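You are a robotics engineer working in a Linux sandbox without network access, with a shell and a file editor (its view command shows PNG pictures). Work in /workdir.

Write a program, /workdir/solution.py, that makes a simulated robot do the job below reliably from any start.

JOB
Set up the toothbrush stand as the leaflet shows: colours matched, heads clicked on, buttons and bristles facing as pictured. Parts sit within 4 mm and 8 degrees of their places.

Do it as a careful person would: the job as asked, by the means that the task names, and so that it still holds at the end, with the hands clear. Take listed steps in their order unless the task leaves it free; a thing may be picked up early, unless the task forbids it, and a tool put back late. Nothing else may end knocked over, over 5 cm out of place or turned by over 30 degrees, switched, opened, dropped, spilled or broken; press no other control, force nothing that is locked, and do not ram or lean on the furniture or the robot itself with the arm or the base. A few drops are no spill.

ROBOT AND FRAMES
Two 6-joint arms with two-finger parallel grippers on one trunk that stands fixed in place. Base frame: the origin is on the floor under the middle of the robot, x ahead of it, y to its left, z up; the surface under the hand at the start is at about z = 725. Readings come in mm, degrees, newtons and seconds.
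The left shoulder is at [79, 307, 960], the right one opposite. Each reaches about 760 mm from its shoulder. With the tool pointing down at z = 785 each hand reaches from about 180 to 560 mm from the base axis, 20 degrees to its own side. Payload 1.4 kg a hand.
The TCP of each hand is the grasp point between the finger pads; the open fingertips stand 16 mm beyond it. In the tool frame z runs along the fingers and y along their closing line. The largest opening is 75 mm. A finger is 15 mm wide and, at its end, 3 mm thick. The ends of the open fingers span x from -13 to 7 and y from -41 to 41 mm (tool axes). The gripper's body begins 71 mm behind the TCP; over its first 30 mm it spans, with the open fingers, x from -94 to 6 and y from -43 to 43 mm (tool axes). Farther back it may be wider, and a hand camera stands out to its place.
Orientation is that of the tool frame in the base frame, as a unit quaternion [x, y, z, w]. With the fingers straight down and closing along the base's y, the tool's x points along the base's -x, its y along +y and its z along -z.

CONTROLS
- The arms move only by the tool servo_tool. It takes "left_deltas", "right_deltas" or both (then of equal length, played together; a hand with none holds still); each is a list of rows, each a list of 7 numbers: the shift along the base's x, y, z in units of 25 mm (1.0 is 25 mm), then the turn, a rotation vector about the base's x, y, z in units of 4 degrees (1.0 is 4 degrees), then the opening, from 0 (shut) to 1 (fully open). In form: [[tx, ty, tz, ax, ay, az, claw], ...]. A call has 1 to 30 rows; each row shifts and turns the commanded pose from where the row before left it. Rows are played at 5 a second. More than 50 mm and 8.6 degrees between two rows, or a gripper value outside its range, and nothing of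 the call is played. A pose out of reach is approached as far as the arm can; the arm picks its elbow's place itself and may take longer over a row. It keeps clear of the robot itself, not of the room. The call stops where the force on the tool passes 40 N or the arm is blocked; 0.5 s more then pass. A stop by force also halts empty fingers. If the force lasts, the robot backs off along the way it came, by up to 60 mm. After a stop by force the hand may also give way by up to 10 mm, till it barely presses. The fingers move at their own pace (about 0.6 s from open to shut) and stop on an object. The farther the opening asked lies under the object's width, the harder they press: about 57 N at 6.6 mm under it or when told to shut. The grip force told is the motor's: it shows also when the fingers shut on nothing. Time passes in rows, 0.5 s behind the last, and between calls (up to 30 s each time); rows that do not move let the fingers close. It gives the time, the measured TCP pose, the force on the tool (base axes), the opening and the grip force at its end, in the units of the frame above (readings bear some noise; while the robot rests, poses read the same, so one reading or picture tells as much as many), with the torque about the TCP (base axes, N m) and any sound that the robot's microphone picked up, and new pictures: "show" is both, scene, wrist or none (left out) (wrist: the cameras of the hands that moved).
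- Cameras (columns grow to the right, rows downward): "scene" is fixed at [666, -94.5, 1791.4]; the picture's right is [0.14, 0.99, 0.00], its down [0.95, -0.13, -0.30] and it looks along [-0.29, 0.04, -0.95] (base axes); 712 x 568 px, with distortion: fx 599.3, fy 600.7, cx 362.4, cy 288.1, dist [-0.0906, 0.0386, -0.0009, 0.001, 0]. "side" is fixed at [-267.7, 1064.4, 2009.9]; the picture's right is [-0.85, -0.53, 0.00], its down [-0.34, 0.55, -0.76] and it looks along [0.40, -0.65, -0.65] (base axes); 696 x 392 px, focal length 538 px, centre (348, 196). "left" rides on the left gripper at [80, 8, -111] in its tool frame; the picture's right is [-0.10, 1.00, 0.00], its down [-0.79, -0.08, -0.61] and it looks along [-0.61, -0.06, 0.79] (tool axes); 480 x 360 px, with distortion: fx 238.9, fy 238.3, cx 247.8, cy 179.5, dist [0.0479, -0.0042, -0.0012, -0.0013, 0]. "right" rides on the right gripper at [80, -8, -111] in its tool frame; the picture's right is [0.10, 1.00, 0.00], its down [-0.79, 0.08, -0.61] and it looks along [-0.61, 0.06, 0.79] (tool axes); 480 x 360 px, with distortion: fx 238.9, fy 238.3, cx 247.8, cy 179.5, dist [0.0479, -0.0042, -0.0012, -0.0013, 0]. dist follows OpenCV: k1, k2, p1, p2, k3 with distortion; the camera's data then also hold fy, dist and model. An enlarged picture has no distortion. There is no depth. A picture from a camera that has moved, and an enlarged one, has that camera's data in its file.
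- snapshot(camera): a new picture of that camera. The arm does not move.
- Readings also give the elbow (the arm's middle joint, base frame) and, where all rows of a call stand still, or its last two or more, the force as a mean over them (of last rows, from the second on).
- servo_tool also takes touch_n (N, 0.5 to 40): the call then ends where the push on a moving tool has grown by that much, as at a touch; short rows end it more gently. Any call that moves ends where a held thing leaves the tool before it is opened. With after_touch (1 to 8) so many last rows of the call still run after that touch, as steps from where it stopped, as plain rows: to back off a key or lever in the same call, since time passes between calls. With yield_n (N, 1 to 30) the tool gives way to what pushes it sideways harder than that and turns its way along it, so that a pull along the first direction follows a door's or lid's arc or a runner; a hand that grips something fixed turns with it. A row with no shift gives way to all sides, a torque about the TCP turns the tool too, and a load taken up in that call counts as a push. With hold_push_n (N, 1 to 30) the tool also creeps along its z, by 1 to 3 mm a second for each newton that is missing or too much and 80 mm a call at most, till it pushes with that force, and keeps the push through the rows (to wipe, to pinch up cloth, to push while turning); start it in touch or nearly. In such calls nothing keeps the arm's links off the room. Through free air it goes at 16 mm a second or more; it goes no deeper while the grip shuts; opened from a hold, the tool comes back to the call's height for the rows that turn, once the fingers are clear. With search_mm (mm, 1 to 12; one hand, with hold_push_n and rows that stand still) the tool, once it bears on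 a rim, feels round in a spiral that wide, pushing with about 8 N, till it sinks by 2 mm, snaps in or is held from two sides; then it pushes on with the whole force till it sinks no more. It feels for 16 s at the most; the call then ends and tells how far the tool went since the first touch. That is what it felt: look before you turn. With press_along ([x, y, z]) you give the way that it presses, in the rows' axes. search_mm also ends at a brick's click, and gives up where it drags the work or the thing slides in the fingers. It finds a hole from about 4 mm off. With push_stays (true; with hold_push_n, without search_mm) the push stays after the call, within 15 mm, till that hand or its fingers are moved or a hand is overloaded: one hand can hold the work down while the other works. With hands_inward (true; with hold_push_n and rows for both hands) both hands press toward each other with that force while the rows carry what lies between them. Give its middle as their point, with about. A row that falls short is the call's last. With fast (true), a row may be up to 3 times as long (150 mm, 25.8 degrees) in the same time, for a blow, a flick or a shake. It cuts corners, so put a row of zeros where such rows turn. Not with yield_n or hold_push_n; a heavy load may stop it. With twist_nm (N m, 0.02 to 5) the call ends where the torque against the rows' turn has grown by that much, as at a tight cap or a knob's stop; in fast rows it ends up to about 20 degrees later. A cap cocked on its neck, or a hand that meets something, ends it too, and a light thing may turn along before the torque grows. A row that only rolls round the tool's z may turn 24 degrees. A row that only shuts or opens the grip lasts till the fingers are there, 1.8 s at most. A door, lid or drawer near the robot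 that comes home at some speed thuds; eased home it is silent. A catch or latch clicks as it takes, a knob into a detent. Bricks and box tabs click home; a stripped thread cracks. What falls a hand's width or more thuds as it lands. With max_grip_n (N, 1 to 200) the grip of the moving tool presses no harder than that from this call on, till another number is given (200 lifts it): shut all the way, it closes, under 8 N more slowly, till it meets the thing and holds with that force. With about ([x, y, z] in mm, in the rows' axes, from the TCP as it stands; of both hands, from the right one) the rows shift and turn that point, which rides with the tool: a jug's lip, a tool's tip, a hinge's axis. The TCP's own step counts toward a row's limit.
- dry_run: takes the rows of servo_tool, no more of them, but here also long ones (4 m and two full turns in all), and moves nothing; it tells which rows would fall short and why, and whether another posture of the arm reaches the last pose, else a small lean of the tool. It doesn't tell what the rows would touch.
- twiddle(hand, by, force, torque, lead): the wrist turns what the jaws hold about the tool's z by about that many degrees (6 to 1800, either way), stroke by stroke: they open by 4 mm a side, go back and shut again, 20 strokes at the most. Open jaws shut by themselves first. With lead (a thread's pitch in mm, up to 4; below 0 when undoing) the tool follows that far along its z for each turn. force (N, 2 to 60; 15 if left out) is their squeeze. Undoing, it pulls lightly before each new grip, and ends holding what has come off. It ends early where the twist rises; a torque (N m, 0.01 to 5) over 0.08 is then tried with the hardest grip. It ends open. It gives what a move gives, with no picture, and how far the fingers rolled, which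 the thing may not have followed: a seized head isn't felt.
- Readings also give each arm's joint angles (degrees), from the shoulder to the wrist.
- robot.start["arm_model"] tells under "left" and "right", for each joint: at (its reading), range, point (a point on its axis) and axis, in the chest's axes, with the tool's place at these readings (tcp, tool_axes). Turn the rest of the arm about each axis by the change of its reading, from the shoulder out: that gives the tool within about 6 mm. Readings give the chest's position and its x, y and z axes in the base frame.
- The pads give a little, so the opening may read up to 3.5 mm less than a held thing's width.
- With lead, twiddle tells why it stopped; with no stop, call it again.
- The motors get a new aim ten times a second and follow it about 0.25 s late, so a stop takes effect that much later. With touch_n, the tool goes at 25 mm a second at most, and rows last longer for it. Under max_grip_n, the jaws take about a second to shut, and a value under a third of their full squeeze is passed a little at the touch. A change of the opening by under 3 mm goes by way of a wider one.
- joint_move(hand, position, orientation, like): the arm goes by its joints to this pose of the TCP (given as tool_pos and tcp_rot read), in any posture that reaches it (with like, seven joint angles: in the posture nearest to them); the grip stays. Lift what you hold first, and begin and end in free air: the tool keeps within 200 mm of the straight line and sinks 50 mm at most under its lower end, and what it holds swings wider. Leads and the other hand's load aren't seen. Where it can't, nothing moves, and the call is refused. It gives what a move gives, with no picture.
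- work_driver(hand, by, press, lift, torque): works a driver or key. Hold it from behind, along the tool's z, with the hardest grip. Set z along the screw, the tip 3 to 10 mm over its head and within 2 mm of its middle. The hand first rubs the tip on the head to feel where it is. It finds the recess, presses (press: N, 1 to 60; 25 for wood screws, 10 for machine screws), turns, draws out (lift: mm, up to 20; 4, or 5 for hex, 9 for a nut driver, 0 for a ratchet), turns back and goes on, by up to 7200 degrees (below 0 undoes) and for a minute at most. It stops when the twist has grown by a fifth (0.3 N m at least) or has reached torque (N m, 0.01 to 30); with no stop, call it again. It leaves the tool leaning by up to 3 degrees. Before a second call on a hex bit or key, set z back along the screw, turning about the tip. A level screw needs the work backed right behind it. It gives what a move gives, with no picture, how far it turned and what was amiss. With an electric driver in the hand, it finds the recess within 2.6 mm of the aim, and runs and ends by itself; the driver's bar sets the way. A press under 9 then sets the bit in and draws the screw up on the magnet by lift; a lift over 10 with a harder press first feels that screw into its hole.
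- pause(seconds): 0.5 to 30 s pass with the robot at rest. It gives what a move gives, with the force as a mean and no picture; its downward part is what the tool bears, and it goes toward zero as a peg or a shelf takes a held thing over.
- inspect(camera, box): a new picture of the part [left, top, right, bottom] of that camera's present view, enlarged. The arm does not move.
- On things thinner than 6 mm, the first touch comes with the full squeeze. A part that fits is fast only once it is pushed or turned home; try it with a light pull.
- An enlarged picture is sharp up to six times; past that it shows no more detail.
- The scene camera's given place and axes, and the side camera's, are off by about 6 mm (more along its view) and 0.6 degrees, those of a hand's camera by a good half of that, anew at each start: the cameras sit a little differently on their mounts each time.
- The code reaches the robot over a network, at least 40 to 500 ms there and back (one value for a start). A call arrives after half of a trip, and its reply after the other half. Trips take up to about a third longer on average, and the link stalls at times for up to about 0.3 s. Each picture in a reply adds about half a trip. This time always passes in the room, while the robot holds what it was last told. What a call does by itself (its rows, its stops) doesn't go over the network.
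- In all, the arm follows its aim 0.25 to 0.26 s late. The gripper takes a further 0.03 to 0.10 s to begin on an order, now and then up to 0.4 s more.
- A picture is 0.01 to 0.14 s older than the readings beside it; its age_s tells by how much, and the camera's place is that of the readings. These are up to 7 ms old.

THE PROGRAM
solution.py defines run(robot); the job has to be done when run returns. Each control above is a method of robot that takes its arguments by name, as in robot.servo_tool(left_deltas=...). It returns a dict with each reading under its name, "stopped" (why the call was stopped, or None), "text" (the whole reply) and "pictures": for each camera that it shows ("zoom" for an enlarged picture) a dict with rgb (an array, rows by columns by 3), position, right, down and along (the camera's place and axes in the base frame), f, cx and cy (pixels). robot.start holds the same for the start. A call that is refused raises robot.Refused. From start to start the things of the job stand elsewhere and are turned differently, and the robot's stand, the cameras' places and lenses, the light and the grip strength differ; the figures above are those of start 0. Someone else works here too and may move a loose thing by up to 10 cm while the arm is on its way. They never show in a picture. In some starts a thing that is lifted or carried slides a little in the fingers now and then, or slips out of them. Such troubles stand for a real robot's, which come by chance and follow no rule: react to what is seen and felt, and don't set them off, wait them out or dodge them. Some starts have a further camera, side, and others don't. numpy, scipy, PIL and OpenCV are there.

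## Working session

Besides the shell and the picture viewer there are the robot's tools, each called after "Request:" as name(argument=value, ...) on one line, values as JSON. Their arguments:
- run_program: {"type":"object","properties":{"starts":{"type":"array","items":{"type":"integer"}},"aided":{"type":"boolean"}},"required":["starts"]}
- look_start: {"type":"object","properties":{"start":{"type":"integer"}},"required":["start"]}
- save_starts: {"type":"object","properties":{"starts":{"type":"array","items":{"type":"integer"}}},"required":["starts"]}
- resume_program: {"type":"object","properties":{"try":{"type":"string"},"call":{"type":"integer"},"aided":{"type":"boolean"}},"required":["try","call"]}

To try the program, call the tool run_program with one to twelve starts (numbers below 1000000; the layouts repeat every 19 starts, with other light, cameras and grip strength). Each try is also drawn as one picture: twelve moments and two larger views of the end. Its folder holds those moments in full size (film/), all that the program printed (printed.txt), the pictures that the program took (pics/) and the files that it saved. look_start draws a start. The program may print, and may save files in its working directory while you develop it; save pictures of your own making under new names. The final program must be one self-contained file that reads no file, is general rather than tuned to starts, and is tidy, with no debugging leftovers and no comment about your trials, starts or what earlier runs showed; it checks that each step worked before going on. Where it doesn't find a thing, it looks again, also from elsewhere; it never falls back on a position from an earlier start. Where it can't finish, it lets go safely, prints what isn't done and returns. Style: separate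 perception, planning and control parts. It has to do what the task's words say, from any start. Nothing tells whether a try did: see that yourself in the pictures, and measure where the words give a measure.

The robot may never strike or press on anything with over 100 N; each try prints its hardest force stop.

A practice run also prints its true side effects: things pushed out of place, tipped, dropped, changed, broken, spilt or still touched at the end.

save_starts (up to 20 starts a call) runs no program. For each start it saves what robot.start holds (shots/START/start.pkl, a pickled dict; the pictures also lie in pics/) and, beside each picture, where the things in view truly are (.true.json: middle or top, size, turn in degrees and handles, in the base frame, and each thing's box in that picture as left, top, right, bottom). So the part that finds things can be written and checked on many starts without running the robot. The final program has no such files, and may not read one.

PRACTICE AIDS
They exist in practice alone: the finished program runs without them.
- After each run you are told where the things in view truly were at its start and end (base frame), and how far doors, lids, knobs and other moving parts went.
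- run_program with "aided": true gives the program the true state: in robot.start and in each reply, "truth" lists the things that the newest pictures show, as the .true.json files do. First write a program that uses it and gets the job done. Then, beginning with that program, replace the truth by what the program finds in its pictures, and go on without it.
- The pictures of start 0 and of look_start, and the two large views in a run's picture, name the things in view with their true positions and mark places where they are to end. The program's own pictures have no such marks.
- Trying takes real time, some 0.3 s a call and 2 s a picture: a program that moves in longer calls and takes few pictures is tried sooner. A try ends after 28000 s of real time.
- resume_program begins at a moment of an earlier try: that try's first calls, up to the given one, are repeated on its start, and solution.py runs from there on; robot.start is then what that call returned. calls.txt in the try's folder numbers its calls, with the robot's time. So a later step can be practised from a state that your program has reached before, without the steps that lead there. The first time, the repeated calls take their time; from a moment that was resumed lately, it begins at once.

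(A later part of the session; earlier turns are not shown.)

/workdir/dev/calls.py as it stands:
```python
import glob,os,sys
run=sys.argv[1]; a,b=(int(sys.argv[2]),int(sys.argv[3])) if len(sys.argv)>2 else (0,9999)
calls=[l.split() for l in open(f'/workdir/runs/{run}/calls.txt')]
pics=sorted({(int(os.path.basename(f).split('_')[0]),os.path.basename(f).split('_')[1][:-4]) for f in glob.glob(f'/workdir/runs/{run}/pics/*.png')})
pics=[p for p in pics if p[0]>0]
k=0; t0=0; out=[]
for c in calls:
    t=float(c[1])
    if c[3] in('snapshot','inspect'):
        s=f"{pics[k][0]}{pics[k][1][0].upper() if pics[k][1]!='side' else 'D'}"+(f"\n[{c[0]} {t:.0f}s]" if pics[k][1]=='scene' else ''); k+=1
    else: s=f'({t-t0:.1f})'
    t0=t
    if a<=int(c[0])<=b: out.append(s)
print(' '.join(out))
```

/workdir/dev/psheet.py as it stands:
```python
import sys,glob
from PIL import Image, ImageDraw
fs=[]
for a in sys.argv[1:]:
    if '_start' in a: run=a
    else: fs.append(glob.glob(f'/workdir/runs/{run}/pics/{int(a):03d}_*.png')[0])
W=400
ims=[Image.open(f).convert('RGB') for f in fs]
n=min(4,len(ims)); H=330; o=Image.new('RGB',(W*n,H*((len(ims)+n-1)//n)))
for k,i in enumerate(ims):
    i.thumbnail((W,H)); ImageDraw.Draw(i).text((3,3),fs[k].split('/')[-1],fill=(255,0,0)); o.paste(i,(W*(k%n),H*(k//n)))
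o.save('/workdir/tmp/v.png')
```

View /workdir/tmp/v.png

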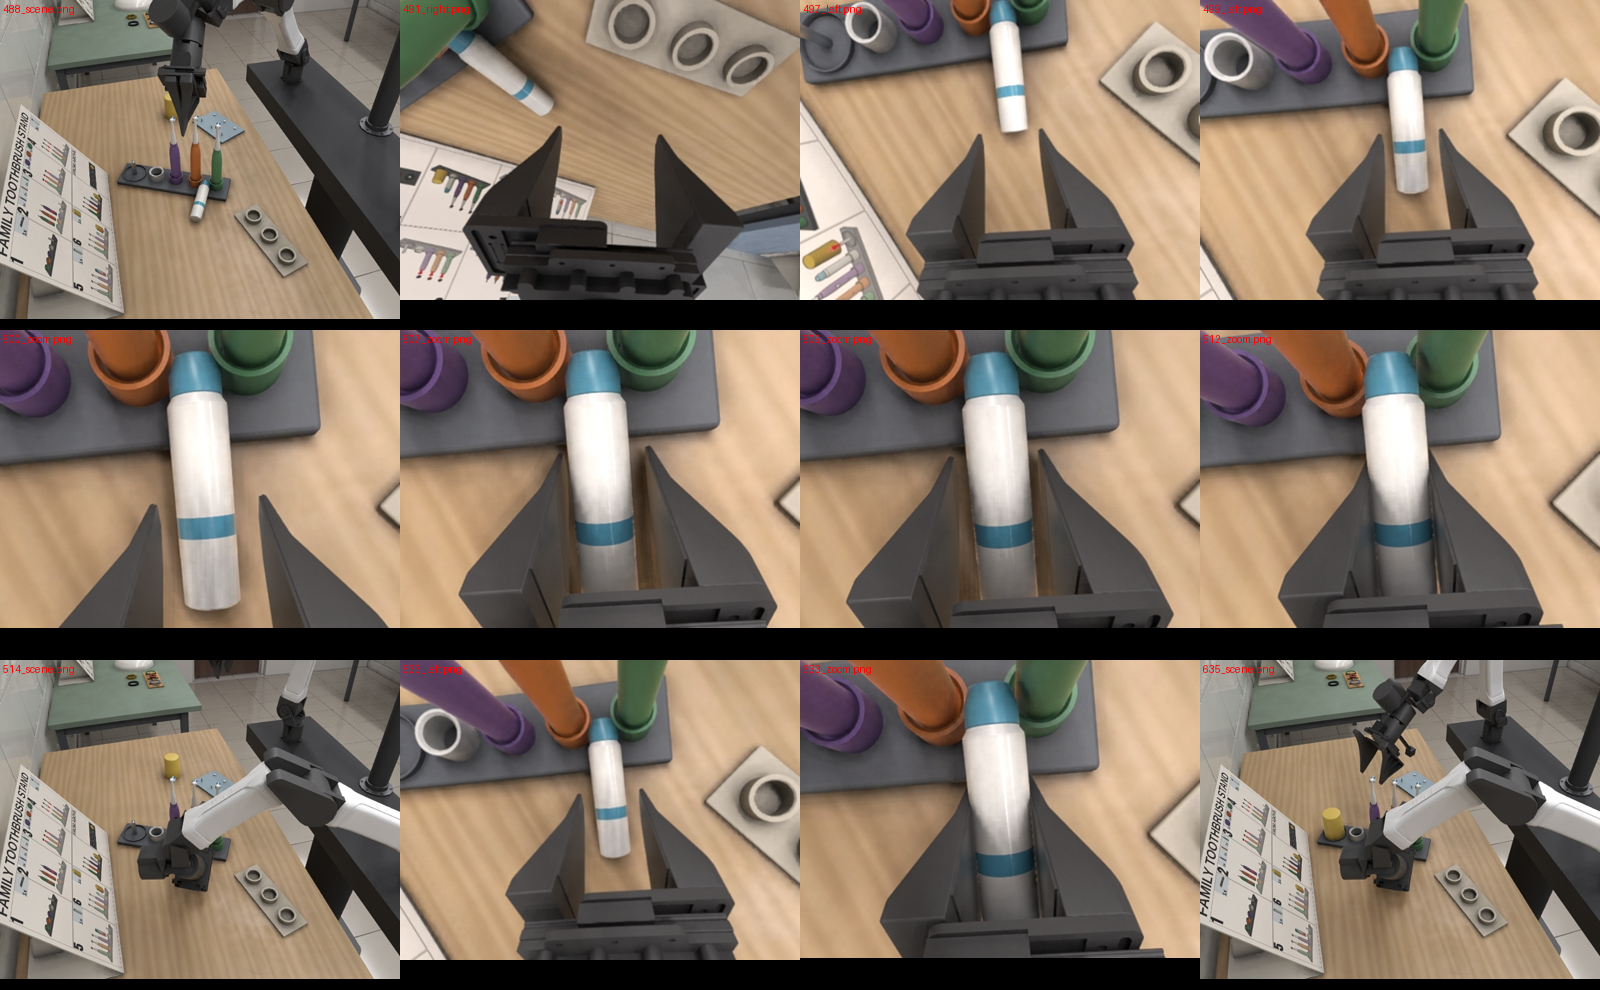

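```bash
cd /workdir; cat src/50_scene.py
```

```text
# =====================================================================
# Perception, part 3: the scene. Known things are followed from picture to
# picture; unknown and missing ones are searched for by their colour.
# =====================================================================

# For each kind of thing: its solids, the colour to search for, and the yaws that look different.
KINDS = {
    'stand': (stand_solids, 'slate', 360), 'rack': (rack_solids, 'sky', 180), 'holder': (holder_solids, 'white', 180),
    'beaker': (beaker_solids, 'yellow', 0), 'handle': (handle_solids, None, 0),
    'dispenser': (dispenser_solids, 'teal', 0), 'ring': (ring_solids, None, 0), 'head': (head_solids, None, 0),
    'leaflet': (leaflet_solids, None, 0),
}
FLOORS = {'stand': STAND_FLOOR, 'rack': RACK_FLOOR, 'holder': HOLDER_FLOOR}
FRONTS = ('handle', 'head')                                 # the last solid of these marks the front
LYING = {'handle': 91, 'dispenser': 90, 'beaker': 93, 'ring': 90, 'head': 91}       # the lean of a fallen part
PLAN_X, PLAN_Y = np.arange(100, 1000, 5.0), np.arange(-700, 700, 5.0)


class Thing(Node):
    def __init__(self, kind, label=None):
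        solids, key, self.yaws = KINDS[kind]
        super().__init__(kind if label is None else f'{label} {kind}', np.eye(4),
                         solids=solids(label) if label in COLOURS else solids())
        self.kind, self.label = kind, label
        self.round, self.radius = kind in LYING and kind not in FRONTS, self.solids[0].points[:, 0].max()
        self.known, self.faced = False, kind not in FRONTS
        self.seen = self.missed = 0             # the last pictures that showed it, and that should have
        self.clues, self.refuted = [], []       # the last pictures in which it was found anew; finds that proved false
        self.glimpsed = False                   # found anew, but from one side only: it may stand or lie
        points = np.vstack([solid.points for solid in self.solids])
        self.box = np.array([points.min(0), points.max(0)])
        self.middle = np.array([0, 0, self.box[1, 2] / 2])
        self.plain = {'handle': self.solids[:-1], 'head': plain_head_solids()}.get(kind, self.solids)
        self.patches = [solid for solid in self.solids if solid.colour == (key or label) and solid.traced]
        if kind == 'head':
            self.patches = [Solid('blue', self.solids[-1].points), Solid('tufts', points[points[:, 1] > -7.2])]
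        elif kind == 'dispenser':
            self.patches.append(Solid('tube', points))

    @property
    def shape(self):
        """The solids to look for; the button or bristles are left out while the front is unknown."""
        return self.solids if self.faced else self.plain

    @property
    def lost(self):
        return not self.known or self.missed > self.seen

    def question(self, count):
        """From now on it counts as lost, unless a picture after this one shows it."""
        self.missed = max(self.missed, count + 0.5)

    @property
    def held(self):
        return isinstance(self.parent, Hand)

    @property
    def lying(self):
        return lean_of(self.pose) > 45

    def placed(self):
        pose = self.pose
        return [(solid, pose) for solid in self.shape]

    def level_doubt(self, pose, deviation):
        """A covariance in the thing's own axes at this pose, from deviations in base axes about its middle."""
        return carried(deviation, frame(pose[:3, :3].T, self.middle))

    def slack(self):
        """The covariance of how far it may have been nudged, or have slid in the fingers, unnoticed."""
        if self.held:
            return carried(np.array([3, 1, 4, 2 * DEG, 6 * DEG, 2 * DEG]), inverse(self.local)) \
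                + np.diag(spread(0, 2, 0, 4) ** 2)
        if self.lying:
            return self.level_doubt(self.pose, spread(6, 4, 5, 6)) + np.diag(spread(0, 0, 0, 20) ** 2)
        return np.diag((spread(6, 0.3, 0.3, 4) if self.parent is None else spread(1, 2, 2, 8)) ** 2)

    def rests(self, pose):
        """Odds and covariance for each way to rest near a pose: flat or, if it may have fallen, askew on an edge."""
        flat = self.level_doubt(pose, spread(14, 3 if self.kind == 'handle' else 0.2, 0.1, 6))
        askew = self.level_doubt(pose, spread(10, 3, 4, 8))
        if lean_of(pose) > 45:
            return [(0.95, askew)]
        return [(1, flat), (0.9, askew)] if self.seen and self.kind in LYING else [(1, flat)]

    def span(self, low=0.0, high=np.inf):
        """The corners of a box around the part of the thing between two heights."""
        box = self.box.clip((-np.inf, -np.inf, low), (np.inf, np.inf, high))
        return apply(self.pose, np.array(list(itertools.product(*box.T))))

    def surroundings(self):
        """The corners of a box that holds the thing whichever way it is turned."""
        return apply(self.pose, self.middle[None]) + CORNERS * (np.ptp(self.box, axis=0).max() / 2 + 5)


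class Clue:
    """A view together with what was known when it was taken, so that guesses can be tried on it later."""

    def __init__(self, view, camera_doubt, others):
        self.view, self.camera, self.doubt, self.others = view, view.camera.pose, camera_doubt, others

    def match(self, thing, pose, doubt):
        pose = inverse(self.camera) @ pose
        carry = adjoint(inverse(pose))
        return Match(self.view, thing.plain, pose, carry @ self.doubt @ carry.T + doubt, self.others)

    def side(self, pose):
        """The direction from which it shows a thing at this pose."""
        return unit(self.camera[:3, 3] - pose[:3, 3])

    def scale(self, pose):
        return self.view.focal / norm(self.camera[:3, 3] - pose[:3, 3])


class Scene:
    def __init__(self, start):
        self.belief, self.hands, self.cameras, self.mounts = Belief(), {}, {}, {}
        for name in HANDS:
            self.hands[name] = self.belief.add(Hand(name, self._reading(start, name)), Hand.DEVIATION)
        for name, picture in start['pictures'].items():
            pose, hand = picture_pose(picture), self.hands.get(name)
            if hand:
                self.mounts[name] = pose = inverse(hand.reading) @ pose
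            deviation = spread(2.2, 4.6, 0.3, 0.3) if hand else spread(5, 10, 0.6, 0.6)
            self.cameras[name] = self.belief.add(Node(name, pose, hand), deviation)
        labels = {'handle': COLOURS, 'ring': COLOURS, 'head': ('first', 'second', 'third')}
        things = [Thing(kind, label) for kind in KINDS for label in labels.get(kind, [None])]
        self.things = {thing.name: self.belief.add(thing, np.zeros(6)) for thing in things}
        self.lenses, self.samples = dict(start['pictures']), {name: [] for name in self.cameras}
        self.wood, self.count, self.edges = {}, 0, None
        self.plan = np.zeros((3, len(PLAN_X), len(PLAN_Y)), np.float32)
        self.read(start)

    @staticmethod
    def _reading(reply, name):
        return frame(Rotation.from_quat(reply[f'{name}_tcp_rot']).as_matrix(), reply[f'{name}_tool_pos'])

    def read(self, reply):
        for name, hand in self.hands.items():
            if f'{name}_tool_pos' in reply:
                hand.take_reading(self._reading(reply, name), self.belief)
                hand.opening = reply[f'{name}_width']

    def known(self, *kinds):
        return [thing for thing in self.things.values() if thing.known and (not kinds or thing.kind in kinds)]

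    def see(self, name, picture, enlarged=False, search=True):
        """Takes in one picture of the named camera."""
        hand = self.hands.get(name)
        if hand:
            hand.take_reading(picture_pose(picture) @ inverse(self.mounts[name]), self.belief)
        if not enlarged and len(self.samples[name]) < 5:
            self.samples[name].append(picture)
            self.wood[name] = wood_colour(self.samples[name])
        if self.wood.get(name) is None:
            return None
        self.count += 1
        view = View(picture, self.cameras[name], self.wood[name])
        if hand and hand.held is None and not enlarged:
            self._see_fingers(view, hand)
        for thing in self._in_view(view):
            self._follow(view, thing)
        for thing in self.things.values():
            if search and (thing.lost or thing.glimpsed) and thing.parent is None:
                self._search(view, thing)
            elif hand and thing.lost and thing.held:
                self._search_hand(view, thing)
            if thing.kind == 'head' and not thing.lost:
                self._see_tufts(view, thing)
            elif thing.kind == 'handle' and thing.seen == self.count:
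                self._see_button(view, thing)
        if not enlarged and not self.things['leaflet'].known:
            self._map(view)
        return view

    def solids(self, *but):
        """The solids of the robot and the known things with their poses, but for those of the given nodes."""
        nodes = [node for node in (*self.hands.values(), *self.known()) if node not in but]
        return [item for node in nodes for item in node.placed()] + [(SHELF, np.eye(4))]

    def clear_share(self, name, camera, points, placed):
        """The share of the points that the named camera would see from this pose, past the given solids."""
        back, lens = inverse(camera), self.lenses[name]
        seen = apply(back, points)
        pixels = (lens['cx'], lens['cy']) + lens['f'] * seen[:, :2] / seen[:, 2:].clip(1, None)
        inside = ((pixels > 20) & (pixels < np.array(lens['rgb'].shape[1::-1]) - 20)).all(1) & (seen[:, 2] > 20)
        if not inside.any():
            return 0.0
        depth = first_hits(unit(seen), [(solid, back @ pose) for solid, pose in placed])[0]
        return np.mean(inside & (depth > norm(seen)))

    # ----- following known things -----

    def _others(self, view, *but):
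        back = inverse(view.camera.pose)
        return [(solid, back @ pose) for solid, pose in self.solids(*but)]

    def _in_view(self, view):
        """The known things in the picture, the clearest first."""
        back, weights = inverse(view.camera.pose), {}
        for thing in self.known():
            outline = Outline(view, thing.shape, back @ thing.pose, [])
            if len(outline):
                outline = Outline(view, thing.shape, back @ thing.pose, self._others(view, thing))
                weights[thing] = len(outline) * (0.3 if thing.kind in ('head', 'ring', 'holder') else 1)
        return sorted((thing for thing in weights if weights[thing]), key=weights.get, reverse=True)

    def _see_fingers(self, view, hand):
        pose, jacobian = self.belief.relative(hand, view.camera)
        doubt = self.belief.doubt(hand, view.camera)
        match = Match(view, hand.fingers(), pose, doubt + np.diag(spread(0.3, 0.3, 0.1, 0.1) ** 2), [])
        if match.count > 20 and match.support > 0.7 and match.surprise < 25:
            self.belief.update(jacobian, *match.blurred(spread(0.4, 0.4, 0.5, 0.5)))

    def _follow(self, view, thing):
        """Matches a thing where it is expected and, if that fits badly, as if it or its base had been nudged."""
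        self.belief.loosen(thing, thing.slack() / 3600)
        pose, jacobian = self.belief.relative(thing, view.camera)
        doubt, others = self.belief.doubt(thing, view.camera), self._others(view, thing)
        match = Match(view, thing.shape, pose, doubt, others)
        if match.count < 12:
            return
        nudges, root = [(thing, thing.slack(), 0)], thing.root
        if isinstance(root, Hand):
            nudges.append((thing, 9 * thing.slack(), 8))
        elif root is not thing and root.seen < self.count:
            nudges.append((root, root.slack(), 0))
        for node, slack, margin in nudges:
            if match.support < 0.8 or match.surprise > 25:
                carry = adjoint(inverse(thing.pose) @ node.pose)
                wider = Match(view, thing.shape, pose, doubt + carry @ slack @ carry.T, others)
                better = wider.found.sum() > (0.9 if match.surprise > 25 else 1.25) * match.found.sum() + margin
                if better and wider.count >= 30 and wider.support > 0.78 and wider.surprise < 25:
                    self.belief.loosen(node, slack)
                    match = wider
                    break
        if match.surprise < 25 and match.support > (0.6 if match.certain else 0.75):
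            self.belief.update(jacobian, *match.blurred(spread(0.15, 0.15, 0.08, self._yaw_blur(view, thing, match))))
            if match.count >= 20:
                thing.seen = self.count
        elif match.count >= 20 and match.filled < 0.3:
            thing.missed = self.count

    @staticmethod
    def _yaw_blur(view, thing, match):
        """An outline tells which way a button faces only if that is seen in full, and never which way bristles do."""
        if thing.kind != 'handle':
            return 40.0 if thing.kind == 'head' else 0.08
        pose, button = inverse(view.camera.pose) @ thing.pose, thing.solids[-1]
        facing = unit(inverse(pose)[:3, 3] - button.centre)[1] < -0.47
        shown = match.found[match.outline.owner == len(thing.solids) - 1].sum()
        return 1.0 if facing and shown >= 10 and view.contains(view.project(apply(pose, button.points))).all() else 40.0

    def _turn(self, thing, yaw, deviation):
        """Takes in that a front is elsewhere than was thought. What rides on the thing may have turned too, or not."""
        self.belief.hang(thing, thing.parent, turn('z', yaw))
        self.belief.loosen(thing, spread(0, 0, 0, deviation))
        thing.faced = True
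        for rider in self.known('head'):
            if rider.parent is thing:
                self.belief.hang(rider, thing, turn('z', -yaw))
                self.belief.loosen(rider, spread(0, 0, 0, abs(yaw)))

    def _see_button(self, view, handle):
        """Turns a handle so that its button lies where the picture shows it; doubts its front if it is missing."""
        yaws = np.arange(-180, 180, 5)
        poses = inverse(view.camera.pose) @ handle.pose @ turn('z', yaws)
        spots = apply(poses, np.array([[0, -handle.radius, BUTTON_Z]]))[:, 0]
        rays, pixels = unit(spots), view.project(spots)
        size = view.focal * 10 / spots[:, 2] * (rays * poses[:, :3, 1]).sum(1)
        size *= view.contains(pixels) & (first_hits(rays, self._others(view, handle))[0] > norm(spots) - 3)
        evidence = sample(view.share['white'], pixels) * (size > 3)
        mean = np.sum(evidence ** 4 * np.exp(1j * yaws * DEG))
        yaw = np.angle(mean) / DEG

        def in_full_view(yaw):
            return size[np.abs(wrap(yaws - yaw)) < 33].min() > 6

        if (evidence > 0.6).sum() >= 3 and abs(mean) > 0.9 * np.sum(evidence ** 4):
            if not handle.faced or (abs(yaw) > 10 and in_full_view(yaw)):
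                self._turn(handle, yaw, 10)
        if not handle.held and in_full_view(0) and evidence[np.abs(yaws) < 33].max() < 0.3:
            handle.faced = False

    def _see_tufts(self, view, head):
        """Takes in which way a head faces, if the picture shows its bristles large and in full."""
        pose = inverse(view.camera.pose) @ head.pose
        spots = apply(pose, DISC_Z * UP + 8 * CORNERS)
        if not (20 < spots[:, 2].min() < view.focal / 2.3 and view.contains(view.project(spots)).all()) or (
                first_hits(unit(spots), self._others(view, head))[0] < norm(spots) - 10).any():
            return
        tufts = Tufts(view, pose)
        if tufts.likeness < 0.88 or tufts.deviation > 15:
            return
        doubt = self.belief.doubt(head, view.camera)[5, 5] / DEG ** 2
        if not head.faced or tufts.yaw ** 2 > 6 * (doubt + tufts.deviation ** 2):
            self._turn(head, tufts.yaw, tufts.deviation + 2)
        elif tufts.deviation < 5:
            self.belief.pin(head, view.camera, pose @ turn('z', tufts.yaw), spread(1e3, 1e3, 1e3, tufts.deviation))

    # ----- searching -----

    def floor_at(self, point, thing):
        """The height of what a thing at this point stands on."""
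        for plate_ in self.known(*FLOORS):
            local = apply(inverse(plate_.pose), np.array([point]))[0]
            if thing.kind not in FLOORS and (np.abs(local[:2]) < plate_.solids[0].points[:, :2].max(0)).all():
                return TABLE_Z + FLOORS[plate_.kind]
        return TABLE_Z

    def _guesses(self, view, thing, patch, attitudes, blob):
        """Poses, in one of the attitudes, in which a patch of the thing would lie at the blob; each with its fit."""
        camera, moments = view.camera.pose, cv2.moments(blob)
        ray = camera[:3, :3] @ view.rays(np.array([moments['m10'], moments['m01']]) / moments['m00'])
        if ray[2] > -0.1:
            return []
        centres, floor = apply(attitudes, patch.centre[None])[:, 0], TABLE_Z
        for _ in range(2):
            points = camera[:3, 3] + np.outer(floor + centres[:, 2] - camera[2, 3], ray / ray[2])
            floor = self.floor_at(points.mean(0), thing)
        poses = frame(position=points - centres) @ attitudes
        seen = inverse(camera) @ poses
        fits = view.stems(seen) if patch.colour == 'blue' else view.overlaps(patch, seen, blob)
        peaks = ndimage.maximum_filter1d(fits, 9, mode='wrap')
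        return [(fit, pose) for fit, peak, pose in zip(fits, peaks, poses) if fit == peak > 0.3]

    def _plausible(self, view, thing, pose):
        """Whether a thing can be there: on the table, and not inside another one. At first only its handles tell
        the holder from the leaflet."""
        if not (PLAN_X[0] < pose[0, 3] < PLAN_X[-1] and PLAN_Y[0] < pose[1, 3] < PLAN_Y[-1]):
            return False
        if any(norm(pose[:3, 3] - false[:3, 3]) < 15 for false in thing.refuted):
            return False
        middle = apply(pose, thing.solids[0].centre[None])
        for other in self.known():
            local = apply(inverse(other.pose), middle)[0]
            if other is not thing and other.kind != 'holder' and not other.lost and any(
                    (solid.planes[:, :3] @ local + solid.planes[:, 3]).max() < 0 for solid in other.solids):
                return False
        if thing.kind == 'holder' and not self.things['leaflet'].known:
            above = np.vstack([(x, 0, 60) + CORNERS * (8, 8, 25) for x in HOLDER_X])
            pixels = view.project(apply(inverse(view.camera.pose) @ pose, above))
            if sum(sample(view.share[colour], pixels) for colour in COLOURS).mean() < 0.2:
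                return False
        if thing.seen and self.edges is not None:
            return self.inland(middle[0]) > -20
        angles = np.linspace(0, 2 * np.pi, 16, endpoint=False)
        size = np.abs(thing.solids[0].points[:, :2]).max(0) + (30 if thing.kind == 'handle' else 10)
        around = np.c_[np.c_[np.cos(angles), np.sin(angles)] * size * 1.3, np.zeros(16)]
        pixels = view.project(apply(inverse(view.camera.pose) @ pose, around))
        return sample(view.share['wood'] + view.share['sky'], pixels).mean() > 0.3

    def _candidates(self, view, thing, others):
        """Likely poses. A part that was seen before may have fallen over since."""
        attitudes = [turn('z', np.arange(0, 360 if thing.kind == 'head' else max(thing.yaws, 1), 6))]
        if thing.seen and thing.kind in LYING:
            fallen = turn('z', np.arange(0, 360, 6)) @ shift(z=thing.radius) @ turn('x', LYING[thing.kind])
            rolls = (90, 180, 270) if thing.kind == 'head' else (0,)
            attitudes.append(np.vstack([fallen @ turn('z', roll) for roll in rolls]))
        poses = []
        for patch in thing.patches if thing.seen else [patch for patch in thing.patches[:2] if thing.kind != 'head']:
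            like = ('dark', 'bristle', patch.colour, *MIXTURES.get(patch.colour, ())) if thing.seen else ()
            known = [(solid, pose) for solid, pose in others if solid.colour in like
                     or (solid.colour == 'dark' and solid.radius < 75 and view.camera.parent)]
            blobs = view.blobs(patch.colour, cv2.dilate(view.mask(known), np.ones((7, 7), np.uint8)))
            for each in attitudes:
                guesses = [guess for blob in blobs for guess in self._guesses(view, thing, patch, each, blob)]
                ranked = (pose for _, pose in sorted(guesses, key=lambda guess: -guess[0]))
                poses += itertools.islice((pose for pose in ranked if self._plausible(view, thing, pose)), 4)
        return poses

    def _search(self, view, thing):
        """Takes the pose that fits best in this view and in the last ones that showed the thing."""
        clue, options = Clue(view, self.belief.doubt(view.camera, None), self._others(view, thing)), []
        for pose in self._candidates(view, thing, clue.others) + ([] if thing.lost else [thing.pose]):
            for odds, doubt in thing.rests(pose):
                match = clue.match(thing, pose, doubt)
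                if match.count >= (14 if thing.kind == 'ring' else 45) and match.support > 0.78 and match.filled > 0.6:
                    earlier = [each.match(thing, pose @ from_twist(match.twist), doubt / 3) for each in thing.clues]
                    worth = match.length - match.surprise / 2 + sum(max(each.length, 0) for each in earlier)
                    options.append((odds * worth, pose, doubt, match, earlier))
        if not options:
            return
        _, pose, doubt, match, earlier = max(options, key=lambda option: option[0])
        self.belief.reset(thing, None, pose, doubt)
        self.belief.update(self.belief.relative(thing, view.camera)[1], match.information, match.pull)
        confirmed = match.count >= 40 and any(
            each.count >= 40 and each.support > 0.75 and old.side(pose) @ clue.side(pose) < 0.87
            for each, old in zip(earlier, thing.clues))
        thing.glimpsed = thing.seen > 0 and thing.kind in LYING and not confirmed
        rivals = [old for old in thing.clues if old.side(pose) @ clue.side(pose) > 0.97]
        sharpest = max([clue] + rivals, key=lambda each: each.scale(pose))
        clues = [old for old in thing.clues if old not in rivals] + [sharpest]
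        thing.clues = clues[-3:] if thing.glimpsed else []
        thing.known, thing.seen, thing.faced = True, self.count, thing.kind not in FRONTS
        if thing.kind == 'rack':
            self._find_heads(view, thing)

    def _search_hand(self, view, thing):
        """Tries a held thing at every place along its axis to which it may have slid."""
        pose, others = inverse(view.camera.pose) @ thing.pose, self._others(view, thing)
        doubt, grip = self.belief.doubt(thing, view.camera) + thing.slack(), inverse(thing.local)[2, 3]
        matches = {slid: Match(view, thing.shape, pose @ shift(z=slid), doubt, others)
                   for slid in np.arange(grip - thing.box[1, 2] - 15, grip + 10, 7)}
        slid = max(matches, key=lambda slid: matches[slid].length)
        if matches[slid].count >= 30 and matches[slid].support > 0.78:
            self.belief.hang(thing, thing.parent, shift(z=slid))
            self.belief.loosen(thing, thing.slack())
            self._follow(view, thing)

    def _find_heads(self, view, rack):
        """Turns the rack so that its heads stand where the picture shows them."""
        heads = [thing for thing in self.things.values() if thing.kind == 'head']
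        places = [shift(x, RACK_Y, RACK_FLOOR) for x in RACK_X]
        axis = np.vstack([apply(place, np.array([(0, 0, z) for z in range(25, 70, 5)])) for place in places])
        pixels = view.project(apply(inverse(view.camera.pose) @ rack.pose @ turn('z', [0, 180]), axis))
        shown = sample(view.share['bristle'], pixels).mean(1)
        if abs(shown[0] - shown[1]) < 0.25 and any(head.parent is rack or not head.seen for head in heads):
            rack.known = False
            return
        self.belief.hang(rack, None, turn('z', 180 * shown.argmax()))
        for head, place in zip(heads, places):
            if not head.seen:
                self.belief.reset(head, rack, place, spread(0.4, 0.3, 0.6, 3))
                head.known, head.faced, head.seen = True, True, self.count

    def settle(self, thing):
        """Takes in that a thing stands or lies flat on what is under it, unless it lies across an edge."""
        pose = thing.pose
        if not thing.lying:
            rest = shift(*pose[:2, 3], self.floor_at(pose[:3, 3], thing)) @ turn('z', yaw_of(pose))
            return self.belief.pin(thing, None, rest, spread(1e3, 0.2, 0.2, 1e3))
        floors = {self.floor_at(point, thing) for point in thing.span()}
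        rest = shift(*pose[:2, 3], min(floors) + thing.radius) @ laid_flat(pose, LYING[thing.kind])
        offset, rotation = gap_between(pose, rest)
        if len(floors) == 1 and abs(offset[2]) < 7 and norm(rotation) < 7:
            self.belief.pin(thing, None, rest, spread(1e3, 0.4, 1, 1e3), frame(pose[:3, :3].T))

    # ----- the table and the leaflet -----

    def _map(self, view):
        """Adds the picture to a plan of the table's plane: how often seen, as wood and as white."""
        points = np.stack(np.broadcast_arrays(PLAN_X[:, None], PLAN_Y, TABLE_Z), -1)
        seen = apply(inverse(view.camera.pose), points)
        pixels = view.project(seen).clip(-1, 2000)
        hidden = cv2.dilate(view.mask(self._others(view)), np.ones((5, 5), np.uint8))
        doubt = self.belief.doubt(view.camera, None)
        lever = norm(seen) ** 2 / (view.camera.pose[2, 3] - TABLE_Z)
        blur = np.trace(doubt[:3, :3]) + np.trace(doubt[3:5, 3:5]) * lever ** 2
        weight = (seen[..., 2] > 50) * view.contains(pixels) * (sample(hidden, pixels) == 0) * 100 / (100 + blur)
        wood, white = (sample(view.share[colour], pixels) for colour in ('wood', 'white'))
        self.plan += np.stack([weight, weight * wood, weight * white])

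    def find_table(self):
        """The table is the hull of the largest wooden patch."""
        wood = ndimage.binary_opening(self.plan[1] > 0.7 * (self.plan[0] + 0.05), iterations=3)
        patches, count = ndimage.label(wood)
        if count:
            i, j = np.nonzero(patches == 1 + np.bincount(patches[wood] - 1).argmax())
            self.edges = ConvexHull(np.c_[PLAN_X[i], PLAN_Y[j]]).equations

    def inland(self, points):
        """How far points lie inside the table's edges."""
        return -(points[..., :2] @ self.edges[:, :2].T + self.edges[:, 2]).max(-1)

    def pale_behind(self, point, ways):
        """Whether a point, seen from each of these directions, has the leaflet or the room behind it."""
        behind, leaflet = point - ways * (point[2] - TABLE_Z) / ways[:, 2:].clip(0.05, None), self.things['leaflet']
        x, y, _ = apply(inverse(leaflet.pose), behind).T
        return (self.inland(behind) < 0) | (leaflet.known & (np.abs(x) < 230) & (y > -20))

    def find_leaflet(self):
        """The leaflet's lower edge has white behind it, and wood before it and at both ends."""
        wood, white = self.plan[1:] / (self.plan[0] + 0.05)
        grid = np.stack(np.broadcast_arrays(np.arange(-55, 56)[:, None] * 5.0, np.arange(-55, 56) * 5.0, 0.0), -1)
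        best = 0
        for yaw in range(0, 360, 3):
            x, y = np.moveaxis(apply(turn('z', -yaw), grid)[..., :2], -1, 0)
            behind, before = (np.abs(x) < 205) & (0 < y) & (y < 50), (np.abs(x) < 205) & (-30 < y) & (y < 0)
            ends = (np.abs(np.abs(x) - 230) < 15) & (-10 < y) & (y < 25)
            score = sum(cv2.filter2D(image, -1, (part / part.sum()).astype(np.float32), borderType=cv2.BORDER_CONSTANT)
                        for image, part in ((white - wood, behind), (wood - white, before), (wood - white, ends)))
            if score.max() > best:
                best, (i, j) = score.max(), np.unravel_index(score.argmax(), score.shape)
                pose = shift(PLAN_X[i], PLAN_Y[j], TABLE_Z) @ turn('z', yaw)
        if best > 1.4:
            self.belief.reset(self.things['leaflet'], None, pose, np.zeros(6))
            self.things['leaflet'].known = True
        return best
```

```bash
cd /workdir; python dev/calls.py 026_start207 90 460 | tr '\n' ' ' | head -c 5200; echo; cat dev/feas2.py; sed -n 1,80p src/10_geometry.py | grep -n "def " ; grep -n -A8 "def laid_flat" src/10_geometry.py
```

```text
(1.0) 111S [91 164s] 112Z (4.7) 114L 115Z 116L (5.0) 119L 120Z (2.3) 122Z (1.5) 125Z (2.0) 127Z (1.5) (2.2) 130Z (3.4) 132S [110 200s] (4.0) 134S [112 205s] (3.9) 136S [114 209s] (3.7) 138S [116 213s] (3.2) 140S [118 216s] (3.5) 142S [120 220s] (3.4) 144S [122 224s] (4.0) 146S [124 228s] (4.2) (1.2) (1.2) (2.2) 151L 152Z (6.9) 155R (2.3) 157R 158Z (2.4) 160Z (1.5) 162Z (2.0) 164Z (1.6) 166Z (1.4) 169Z (1.5) (2.3) 172Z (4.8) 174R (2.8) 176R (4.9) 179L (2.1) 181Z 182Z (1.7) 184Z 185Z (2.1) 187Z 188Z (1.5) 190Z 191Z (2.9) (1.2) (1.2) (2.3) 197R 198Z 199S [173 297s] (6.4) 201R (1.8) 203R 204Z (2.4) 206Z (1.6) 208Z (2.0) 211Z (1.4) (2.4) 214Z (7.2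) (1.2) (5.0) 219R (2.7) 221R (8.0) (2.4) 224L (2.0) 226Z 227Z (2.0) 230Z 231Z (1.5) 233Z 234Z (2.3) 236Z 237Z (1.5) 239Z 240Z (1.5) 242Z 243Z (1.7) 245Z 246Z (1.5) 248Z 249Z (3.0) (1.2) (1.2) (2.2) 255R 256Z 257S [227 375s] (4.8) 259L (2.6) 261L 262Z (2.3) 264Z (1.8) 266Z (2.1) 268Z (1.4) (2.2) 271Z (3.4) 274S [243 398s] (3.9) 276S [245 402s] (3.8) 278S [247 406s] (4.0) 280S [249 411s] (3.4) 282S [251 415s] (4.2) 284S [253 419s] (3.7) 286S [255 423s] (3.7) 288S [257 427s] (4.0) (1.2) (1.2) (2.2) 293L 294Z (6.0) 296R (3.7) 298R 299Z (1.6) 301Z (2.3) 304Z (2.4) 306Z (1.6) 308Z (1.6) 310Z (1.7) (2.1) 313Z (7.5) (1.6) 316R (3.2) 319R 320Z (5.2) 322L (2.2) 324Z 325Z (2.9) (1.6) (3.0) (1.9) (1.2) (2.5) 332R 333Z 334S [301 500s] (8.2) (2.8) 337R (3.4) 339R 340Z (2.3) 342Z (2.4) 344Z (1.6) 346Z (1.7) (2.2) 350Z (7.3) (1.2) (7.1) 354R (3.0) 356R 357Z (8.1) (1.6) 361L (2.2) 363Z 364Z (1.8) 366Z 367Z (3.2) (1.6) (2.8) (2.0) (1.2) (2.4) 374R 375Z 376S [341 578s] (6.3) 378L (3.1) 380L 381Z (1.8) 383Z (2.3) 385Z (2.1) 387Z (1.5) 389Z (1.5) (2.2) 392Z (4.6) 394S [359 607s] (3.9) 396S [361 611s] (4.3) 398S [363 616s] (4.9) 400S [365 621s] (4.1) 402S [367 625s] (4.2) 404S [369 630s] (3.6) 406S [371 634s] (3.7) 408S [373 638s] (4.1) (1.2) (1.2) (2.1) 413L 414Z (8.2) 416R (2.7) 418R 419Z (2.4) 421Z (2.1) 423Z (1.5) (2.3) 426Z (7.6) 429R (3.1) 431R (2.3) 433Z (1.5) 435Z (1.5) 437Z (1.6) 439Z (2.9) (1.6) (1.6) (1.4) (1.2) 445Z (1.6) 447Z (2.8) (1.6) (1.8) (1.4) (1.2) 453Z (2.9) (1.6) (1.8) (1.4) (1.4) 460Z (3.1) (1.8) (1.4) (1.2) (2.1) 466R 467Z 468S [431 729s] (9.3) (3.8) (2.6) 472R (3.6) 474R 475Z (1.4) 477Z (1.7) 479Z (2.3) 481Z (1.6) 483Z (2.1) 485Z (2.0) (2.2) 488Z (3.5) 491R (3.6) 493R (8.0) (5.2) 496L (2.1) 498Z 
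from feas import *
from topdown import draw
for s in map(int,sys.argv[1].split(',')):
    t0=time.time(); sc=scene_from_truth(s); seats={t:p for st in leaflet_steps(sc.things) for t,p in st.items()}; ims=[draw(sc,s)]
    sl=Slides(sc,seats,list(seats)); t1=time.time(); path=sl.best(); t2=time.time()
    txt=f'{s} n{len(sl.places)} now {sl.jobs[0]:.1f} best {sl.jobs.min():.1f} {t1-t0:.0f}s {t2-t1:.0f}s'
    for a,b,gone in path:
        c,name,g=sl.grasp(a,b,*gone); txt+=f'\n   {sl.places[a].round()} -> {sl.places[b].round()} job {sl.jobs[b]:.1f} {c:.1f} {name} x{g[0,3]:.0f} {describe(g)} {[t.name for t in gone]}'
    for t in {t for a,b,gone in path for t in gone}:
        c,name,g=Transfer(sc,t,None,sl.swept(path)).taking()
        if not np.isfinite(c): txt+=f'\n   cannot move {t.name}'; continue
        t.parent=sc.hands[name]; t.local=inverse(g); c2,pl=Transfer(sc,t,None,sl.swept(path)).setting(); t.parent,t.local=None,pl.local
    if path:
        sc.things['stand'].local=on_table(sl.places[path[-1][1]]); ims.append(draw(sc,s)); tile(ims,f'/workdir/tmp/sl{s}.png',2)
        r=simulate(sc); txt+=f'\n   {r[0]:.0f} {r[1]}'
    print(txt,flush=True)
29:def norm(vectors):
33:def unit(vectors):
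37:def wrap(degrees):
41:def frame(rotation=np.eye(3), position=(0, 0, 0)):
48:def shift(x=0.0, y=0.0, z=0.0):
52:def turn(axis, degrees):
62:def inverse(pose):
67:def apply(pose, points):
72:def from_twist(twist):
76:def to_twist(pose):
80:def adjoint(pose):
113:def laid_flat(pose, lean):
114-    """The nearest attitude with this lean."""
115-    return unturned(turn('z', np.arctan2(pose[1, 2], pose[0, 2]) / DEG + 90) @ turn('x', lean), pose)
116-
117-
118-def spread(xy, z, lean, yaw):
119-    """Standard deviations of a twist from mm and degrees."""
120-    return np.array([xy, xy, z, lean * DEG, lean * DEG, yaw * DEG])
121-
```

```bash
cd /workdir; python dev/psheet.py 026_start207 111 119 127 130 132 257 268 271 376 389 392 426; cat dev/feas.py; ls shots | tr '\n' ' '; for n in 127 268 389 423; do cat runs/026_start207/pics/${n}_*.json; echo; done
```

```text
from layout import *
import time
def describe(g):
    y=g[:3,1]; hd=np.arctan2(y[1],y[0])/DEG-90; z=(turn('z',-hd)@g)[:3,2]; return f"t{np.arctan2(z[0],-z[2])/DEG:.0f}"
def simulate(sc):
    out=[]; total=0
    for step in leaflet_steps(sc.things):
        for t,seat in step.items():
            txt=''
            for k in range(3):
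                tr=Transfer(sc,t,seat); c,name,g=tr.taking()
                if not np.isfinite(c):
                    txt+='X'+('s' if min(v.min() for v in tr.sources().values())==np.inf else 'd'); total+=20; break
                if k==0: txt+=f'{c:.1f}'; total+=c
                h=sc.hands[name]; t.parent=h; t.local=inverse(g); c2,pl=Transfer(sc,t,seat).setting()
                txt+=name[0].upper()+describe(g)
                t.parent,t.local=pl.base,pl.local
                if pl.base is not None: break
            if t.parent is not seat.base: t.parent,t.local=seat.base,seat.local
            out.append(txt)
        out.append('|')
    return total,' '.join(out)
if __name__=='__main__':
    for s in map(int,sys.argv[1].split(',')):
        t0=time.time(); r=simulate(scene_from_truth(s)); print(s,f'{r[0]:.0f}',r[1],f'{time.time()-t0:.0f}s',flush=True)
0 1 10 11 12 13 14 15 16 17 18 19 2 20 21 22 23 24 25 26 27 28 29 3 30 31 32 33 34 35 36 37 4 5 6 7 8 9 {"position": [314.2, 267.8, 772.2], "right": [0.734, 0.679, 0.0155], "down": [0.0536, -0.0807, 0.9953], "along": [0.677, -0.7297, -0.0956], "f": 891.2, "cx": 257.3, "cy": 151.1, "age_s": 0.045}
{"position": [310.0, 268.5, 772.6], "right": [0.7346, 0.6782, 0.0161], "down": [0.0582, -0.0866, 0.9945], "along": [0.6759, -0.7298, -0.1031], "f": 855.9, "cx": 247.8, "cy": 145.1, "age_s": 0.028}
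{"position": [304.1, 269.1, 777.6], "right": [0.727, 0.6863, 0.0218], "down": [0.0695, -0.1052, 0.992], "along": [0.683, -0.7197, -0.1242], "f": 785.5, "cx": 255.3, "cy": 152.8, "age_s": 0.031}
{"position": [474.5, -98.3, 879.6], "right": [-0.9072, 0.4148, -0.0698], "down": [0.1045, 0.3829, 0.9179], "along": [0.4075, 0.8254, -0.3907], "f": 397.0, "cx": 233.5, "cy": 290.9, "age_s": 0.018}
```

View /workdir/tmp/v.png

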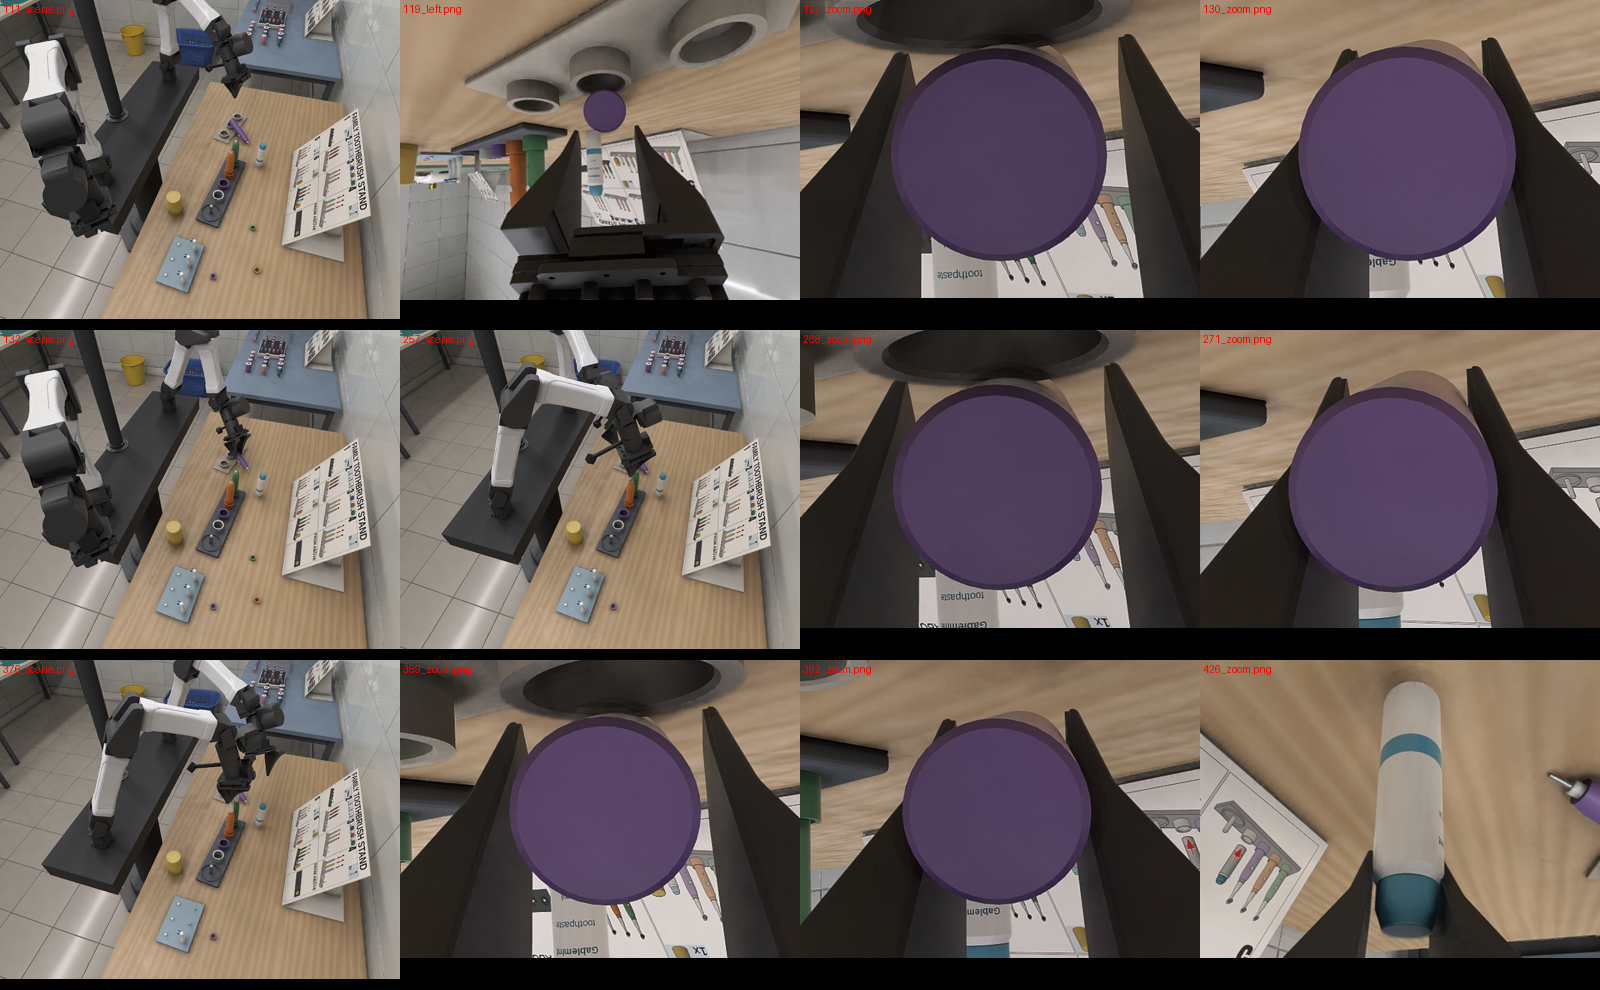

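```bash
cd /workdir; python dev/calls.py 026_start214 | grep -n "" | awk 'length($0)>0' | cut -c1-230 | tail -22; cat dev/layout.py
```

```text
90:[2107 2411s] 2146Z 2147Z 2148Z 2149Z 2150Z 2151Z 2152Z 2153Z 2154Z 2155Z 2156Z 2157Z 2158Z 2159Z 2160Z 2161Z 2162Z 2163Z 2164Z 2165Z 2166Z 2167Z 2168Z 2169Z 2170Z 2171Z 2172Z 2173Z 2174Z 2175Z 2176Z 2177Z (7.1) (1.5) 2180R 2181
91:[2144 2439s] (7.3) (1.4) 2185S
92:[2147 2448s] 2186Z 2187Z 2188Z 2189Z 2190Z 2191Z 2192Z 2193Z 2194Z 2195Z 2196Z 2197Z 2198Z 2199Z 2200Z 2201Z 2202Z 2203Z 2204Z 2205Z 2206Z 2207Z 2208Z 2209Z 2210Z 2211Z 2212Z 2213Z 2214Z 2215Z 2216Z 2217Z (3.1) 2219L 2220R (2.4
93:[2191 2483s] 2230D (7.1) 2232R 2233Z (6.7) 2235S
94:[2197 2498s] 2236Z 2237Z 2238Z 2239Z 2240Z 2241Z 2242Z 2243Z 2244Z 2245Z 2246Z 2247Z 2248Z 2249Z 2250Z 2251Z 2252Z 2253Z 2254Z 2255Z 2256Z 2257Z 2258Z 2259Z 2260Z 2261Z 2262Z 2263Z 2264Z 2265Z 2266Z 2267Z (7.4) (1.6) 2270R 2271
95:[2234 2526s] (7.3) (1.8) 2275S
96:[2237 2535s] 2276Z 2277Z 2278Z 2279Z 2280Z 2281Z 2282Z 2283Z 2284Z 2285Z 2286Z 2287Z 2288Z 2289Z 2290Z 2291Z 2292Z 2293Z 2294Z 2295Z 2296Z 2297Z 2298Z 2299Z 2300Z 2301Z 2302Z 2303Z 2304Z 2305Z 2306Z 2307Z (3.0) 2309L 2310R (2.4
97:[2281 2569s] 2320D (6.4) 2322R 2323Z (5.9) 2325S
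98:[2287 2583s] 2326Z 2327Z 2328Z 2329Z 2330Z 2331Z 2332Z 2333Z 2334Z 2335Z 2336Z 2337Z 2338Z 2339Z 2340Z 2341Z 2342Z 2343Z 2344Z 2345Z 2346Z 2347Z 2348Z 2349Z 2350Z 2351Z 2352Z 2353Z 2354Z 2355Z 2356Z 2357Z (7.2) (1.9) 2360R 2361
99:[2324 2610s] (7.3) (1.8) 2365S
100:[2327 2619s] 2366Z 2367Z 2368Z 2369Z 2370Z 2371Z 2372Z 2373Z 2374Z 2375Z 2376Z 2377Z 2378Z 2379Z 2380Z 2381Z 2382Z 2383Z 2384Z 2385Z 2386Z 2387Z 2388Z 2389Z 2390Z 2391Z 2392Z 2393Z 2394Z 2395Z 2396Z 2397Z (3.0) 2399L 2400R (2.
101:[2371 2655s] 2410D (6.5) 2412R 2413Z (6.1) 2415S
102:[2377 2669s] 2416Z 2417Z 2418Z 2419Z 2420Z 2421Z 2422Z 2423Z 2424Z 2425Z 2426Z 2427Z 2428Z 2429Z 2430Z 2431Z 2432Z 2433Z 2434Z 2435Z 2436Z 2437Z 2438Z 2439Z 2440Z 2441Z 2442Z 2443Z 2444Z 2445Z 2446Z 2447Z (7.3) (1.2) 2450R 245
103:[2414 2696s] (8.1) (1.3) (6.8) (3.9) 2457L (2.1) 2459L 2460Z (2.0) 2462Z (1.4) 2464Z (2.0) 2466Z (1.6) 2468Z (1.4) 2470Z (1.8) (2.0) 2473Z (6.9) 2475L (1.1) 2477S
104:[2439 2740s] (4.8) 2479L (2.1) 2481L 2482Z (1.9) (1.6) (1.3) (1.0) (2.2) 2488L 2489Z 2490S
105:[2452 2756s] 2491L (3.4) 2493L 2494Z (1.4) 2496Z (2.2) 2498Z (1.4) 2500Z (1.8) 2502Z (1.2) 2504Z (1.2) 2506Z (1.7) (2.3) 2509Z (4.8) 2511L (1.0) 2513S
106:[2475 2782s] (6.0) 2515L (2.5) 2517L 2518Z (1.4) (2.7) (1.2) (1.0) (2.1) 2524L 2525Z 2526S
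107:[2488 2800s] 2527L (2.0) 2529L 2530Z (2.0) 2532Z (1.4) 2534Z (1.8) 2536Z (1.2) 2538Z (1.2) 2540Z (1.7) (2.3) 2543Z (6.0) 2545L (1.3) 2547S
108:[2509 2824s] (5.8) 2549L (2.2) 2551L 2552Z (1.8) (1.6) (1.1) (1.0) (2.3) 2558L 2559Z 2560S
109:[2522 2841s] 2561L (2.9) 2563L 2564Z (1.2) 2566Z (2.2) 2568Z (1.4) 2570Z (1.7) 2572Z (1.7) (2.0) 2575Z (6.8) 2577L (1.4) 2579S
110:[2541 2865s] (5.3) 2581L (2.3) 2583L 2584Z (1.9) (1.8) (1.1) (1.1) (2.0) 2590L 2591Z (7.0) (4.6) 2594S
111:[2556 2894s] 2595Z
from load import *
from calib import truth_things,nodes_from_truth
LEAF={0:(680,-50,-96),1:(665,-10,-87),2:(655,-45,-90),3:(680,50,-87),4:(740,-70,-96),5:(750,-15,-96),6:(588,15,-84),7:(770,-65,-93),8:(778,5,-90),9:(823,28,-90),10:(638,-180,-86),13:(722,155,-90),14:(825,-60,-93),18:(665,-23,-90)}
def scene_from_truth(s):
    st=pickle.load(open(f'/workdir/shots/{s}/start.pkl','rb')); sc=Scene(st); rings=iter(COLOURS); heads=iter(('first','second','third')); seen=[]
    for n in nodes_from_truth(truth_things(s)):
        if any(n.name==m.name and norm(n.pose[:3,3]-m.pose[:3,3])<4 for m in seen): continue
        seen.append(n); k=n.name.split()[0]
        name=f'{n.name.split()[1]} handle' if k=='handle' else f'{next(rings)} ring' if k=='ring' else f'{next(heads)} head' if k=='head' else k
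        t=sc.things[name]; t.local=n.pose; t.known=t.faced=True; t.seen=1
    far=max(apply(t.pose,t.solids[0].points)[:,0].max() for t in sc.known() if abs(t.pose[1,3])<250)
    x,y,a=LEAF.get(s%19,(far+30,0,-90)); t=sc.things['leaflet']; t.local=shift(x,y,TABLE_Z)@turn('z',a); t.known=True
    for h,k in (('left',1),('right',-1)): sc.hands[h].take_reading(tool_pose((230,k*500,1030),k*45,20),sc.belief)
    near=min(apply(t.pose,t.solids[0].points)[:,0].min() for t in sc.known())-40
    near={0:230,1:175,2:207,3:207,4:290,5:290,6:190,7:300,8:300,9:357,13:243,14:340}.get(s%19,near)
    sc.edges=np.array([[-1,0,near],[1,0,-near-700],[0,1,-620],[0,-1,-620.]])
    for t in sc.known('head'): sc.belief.hang(t,sc.things['rack'])
    return sc
```

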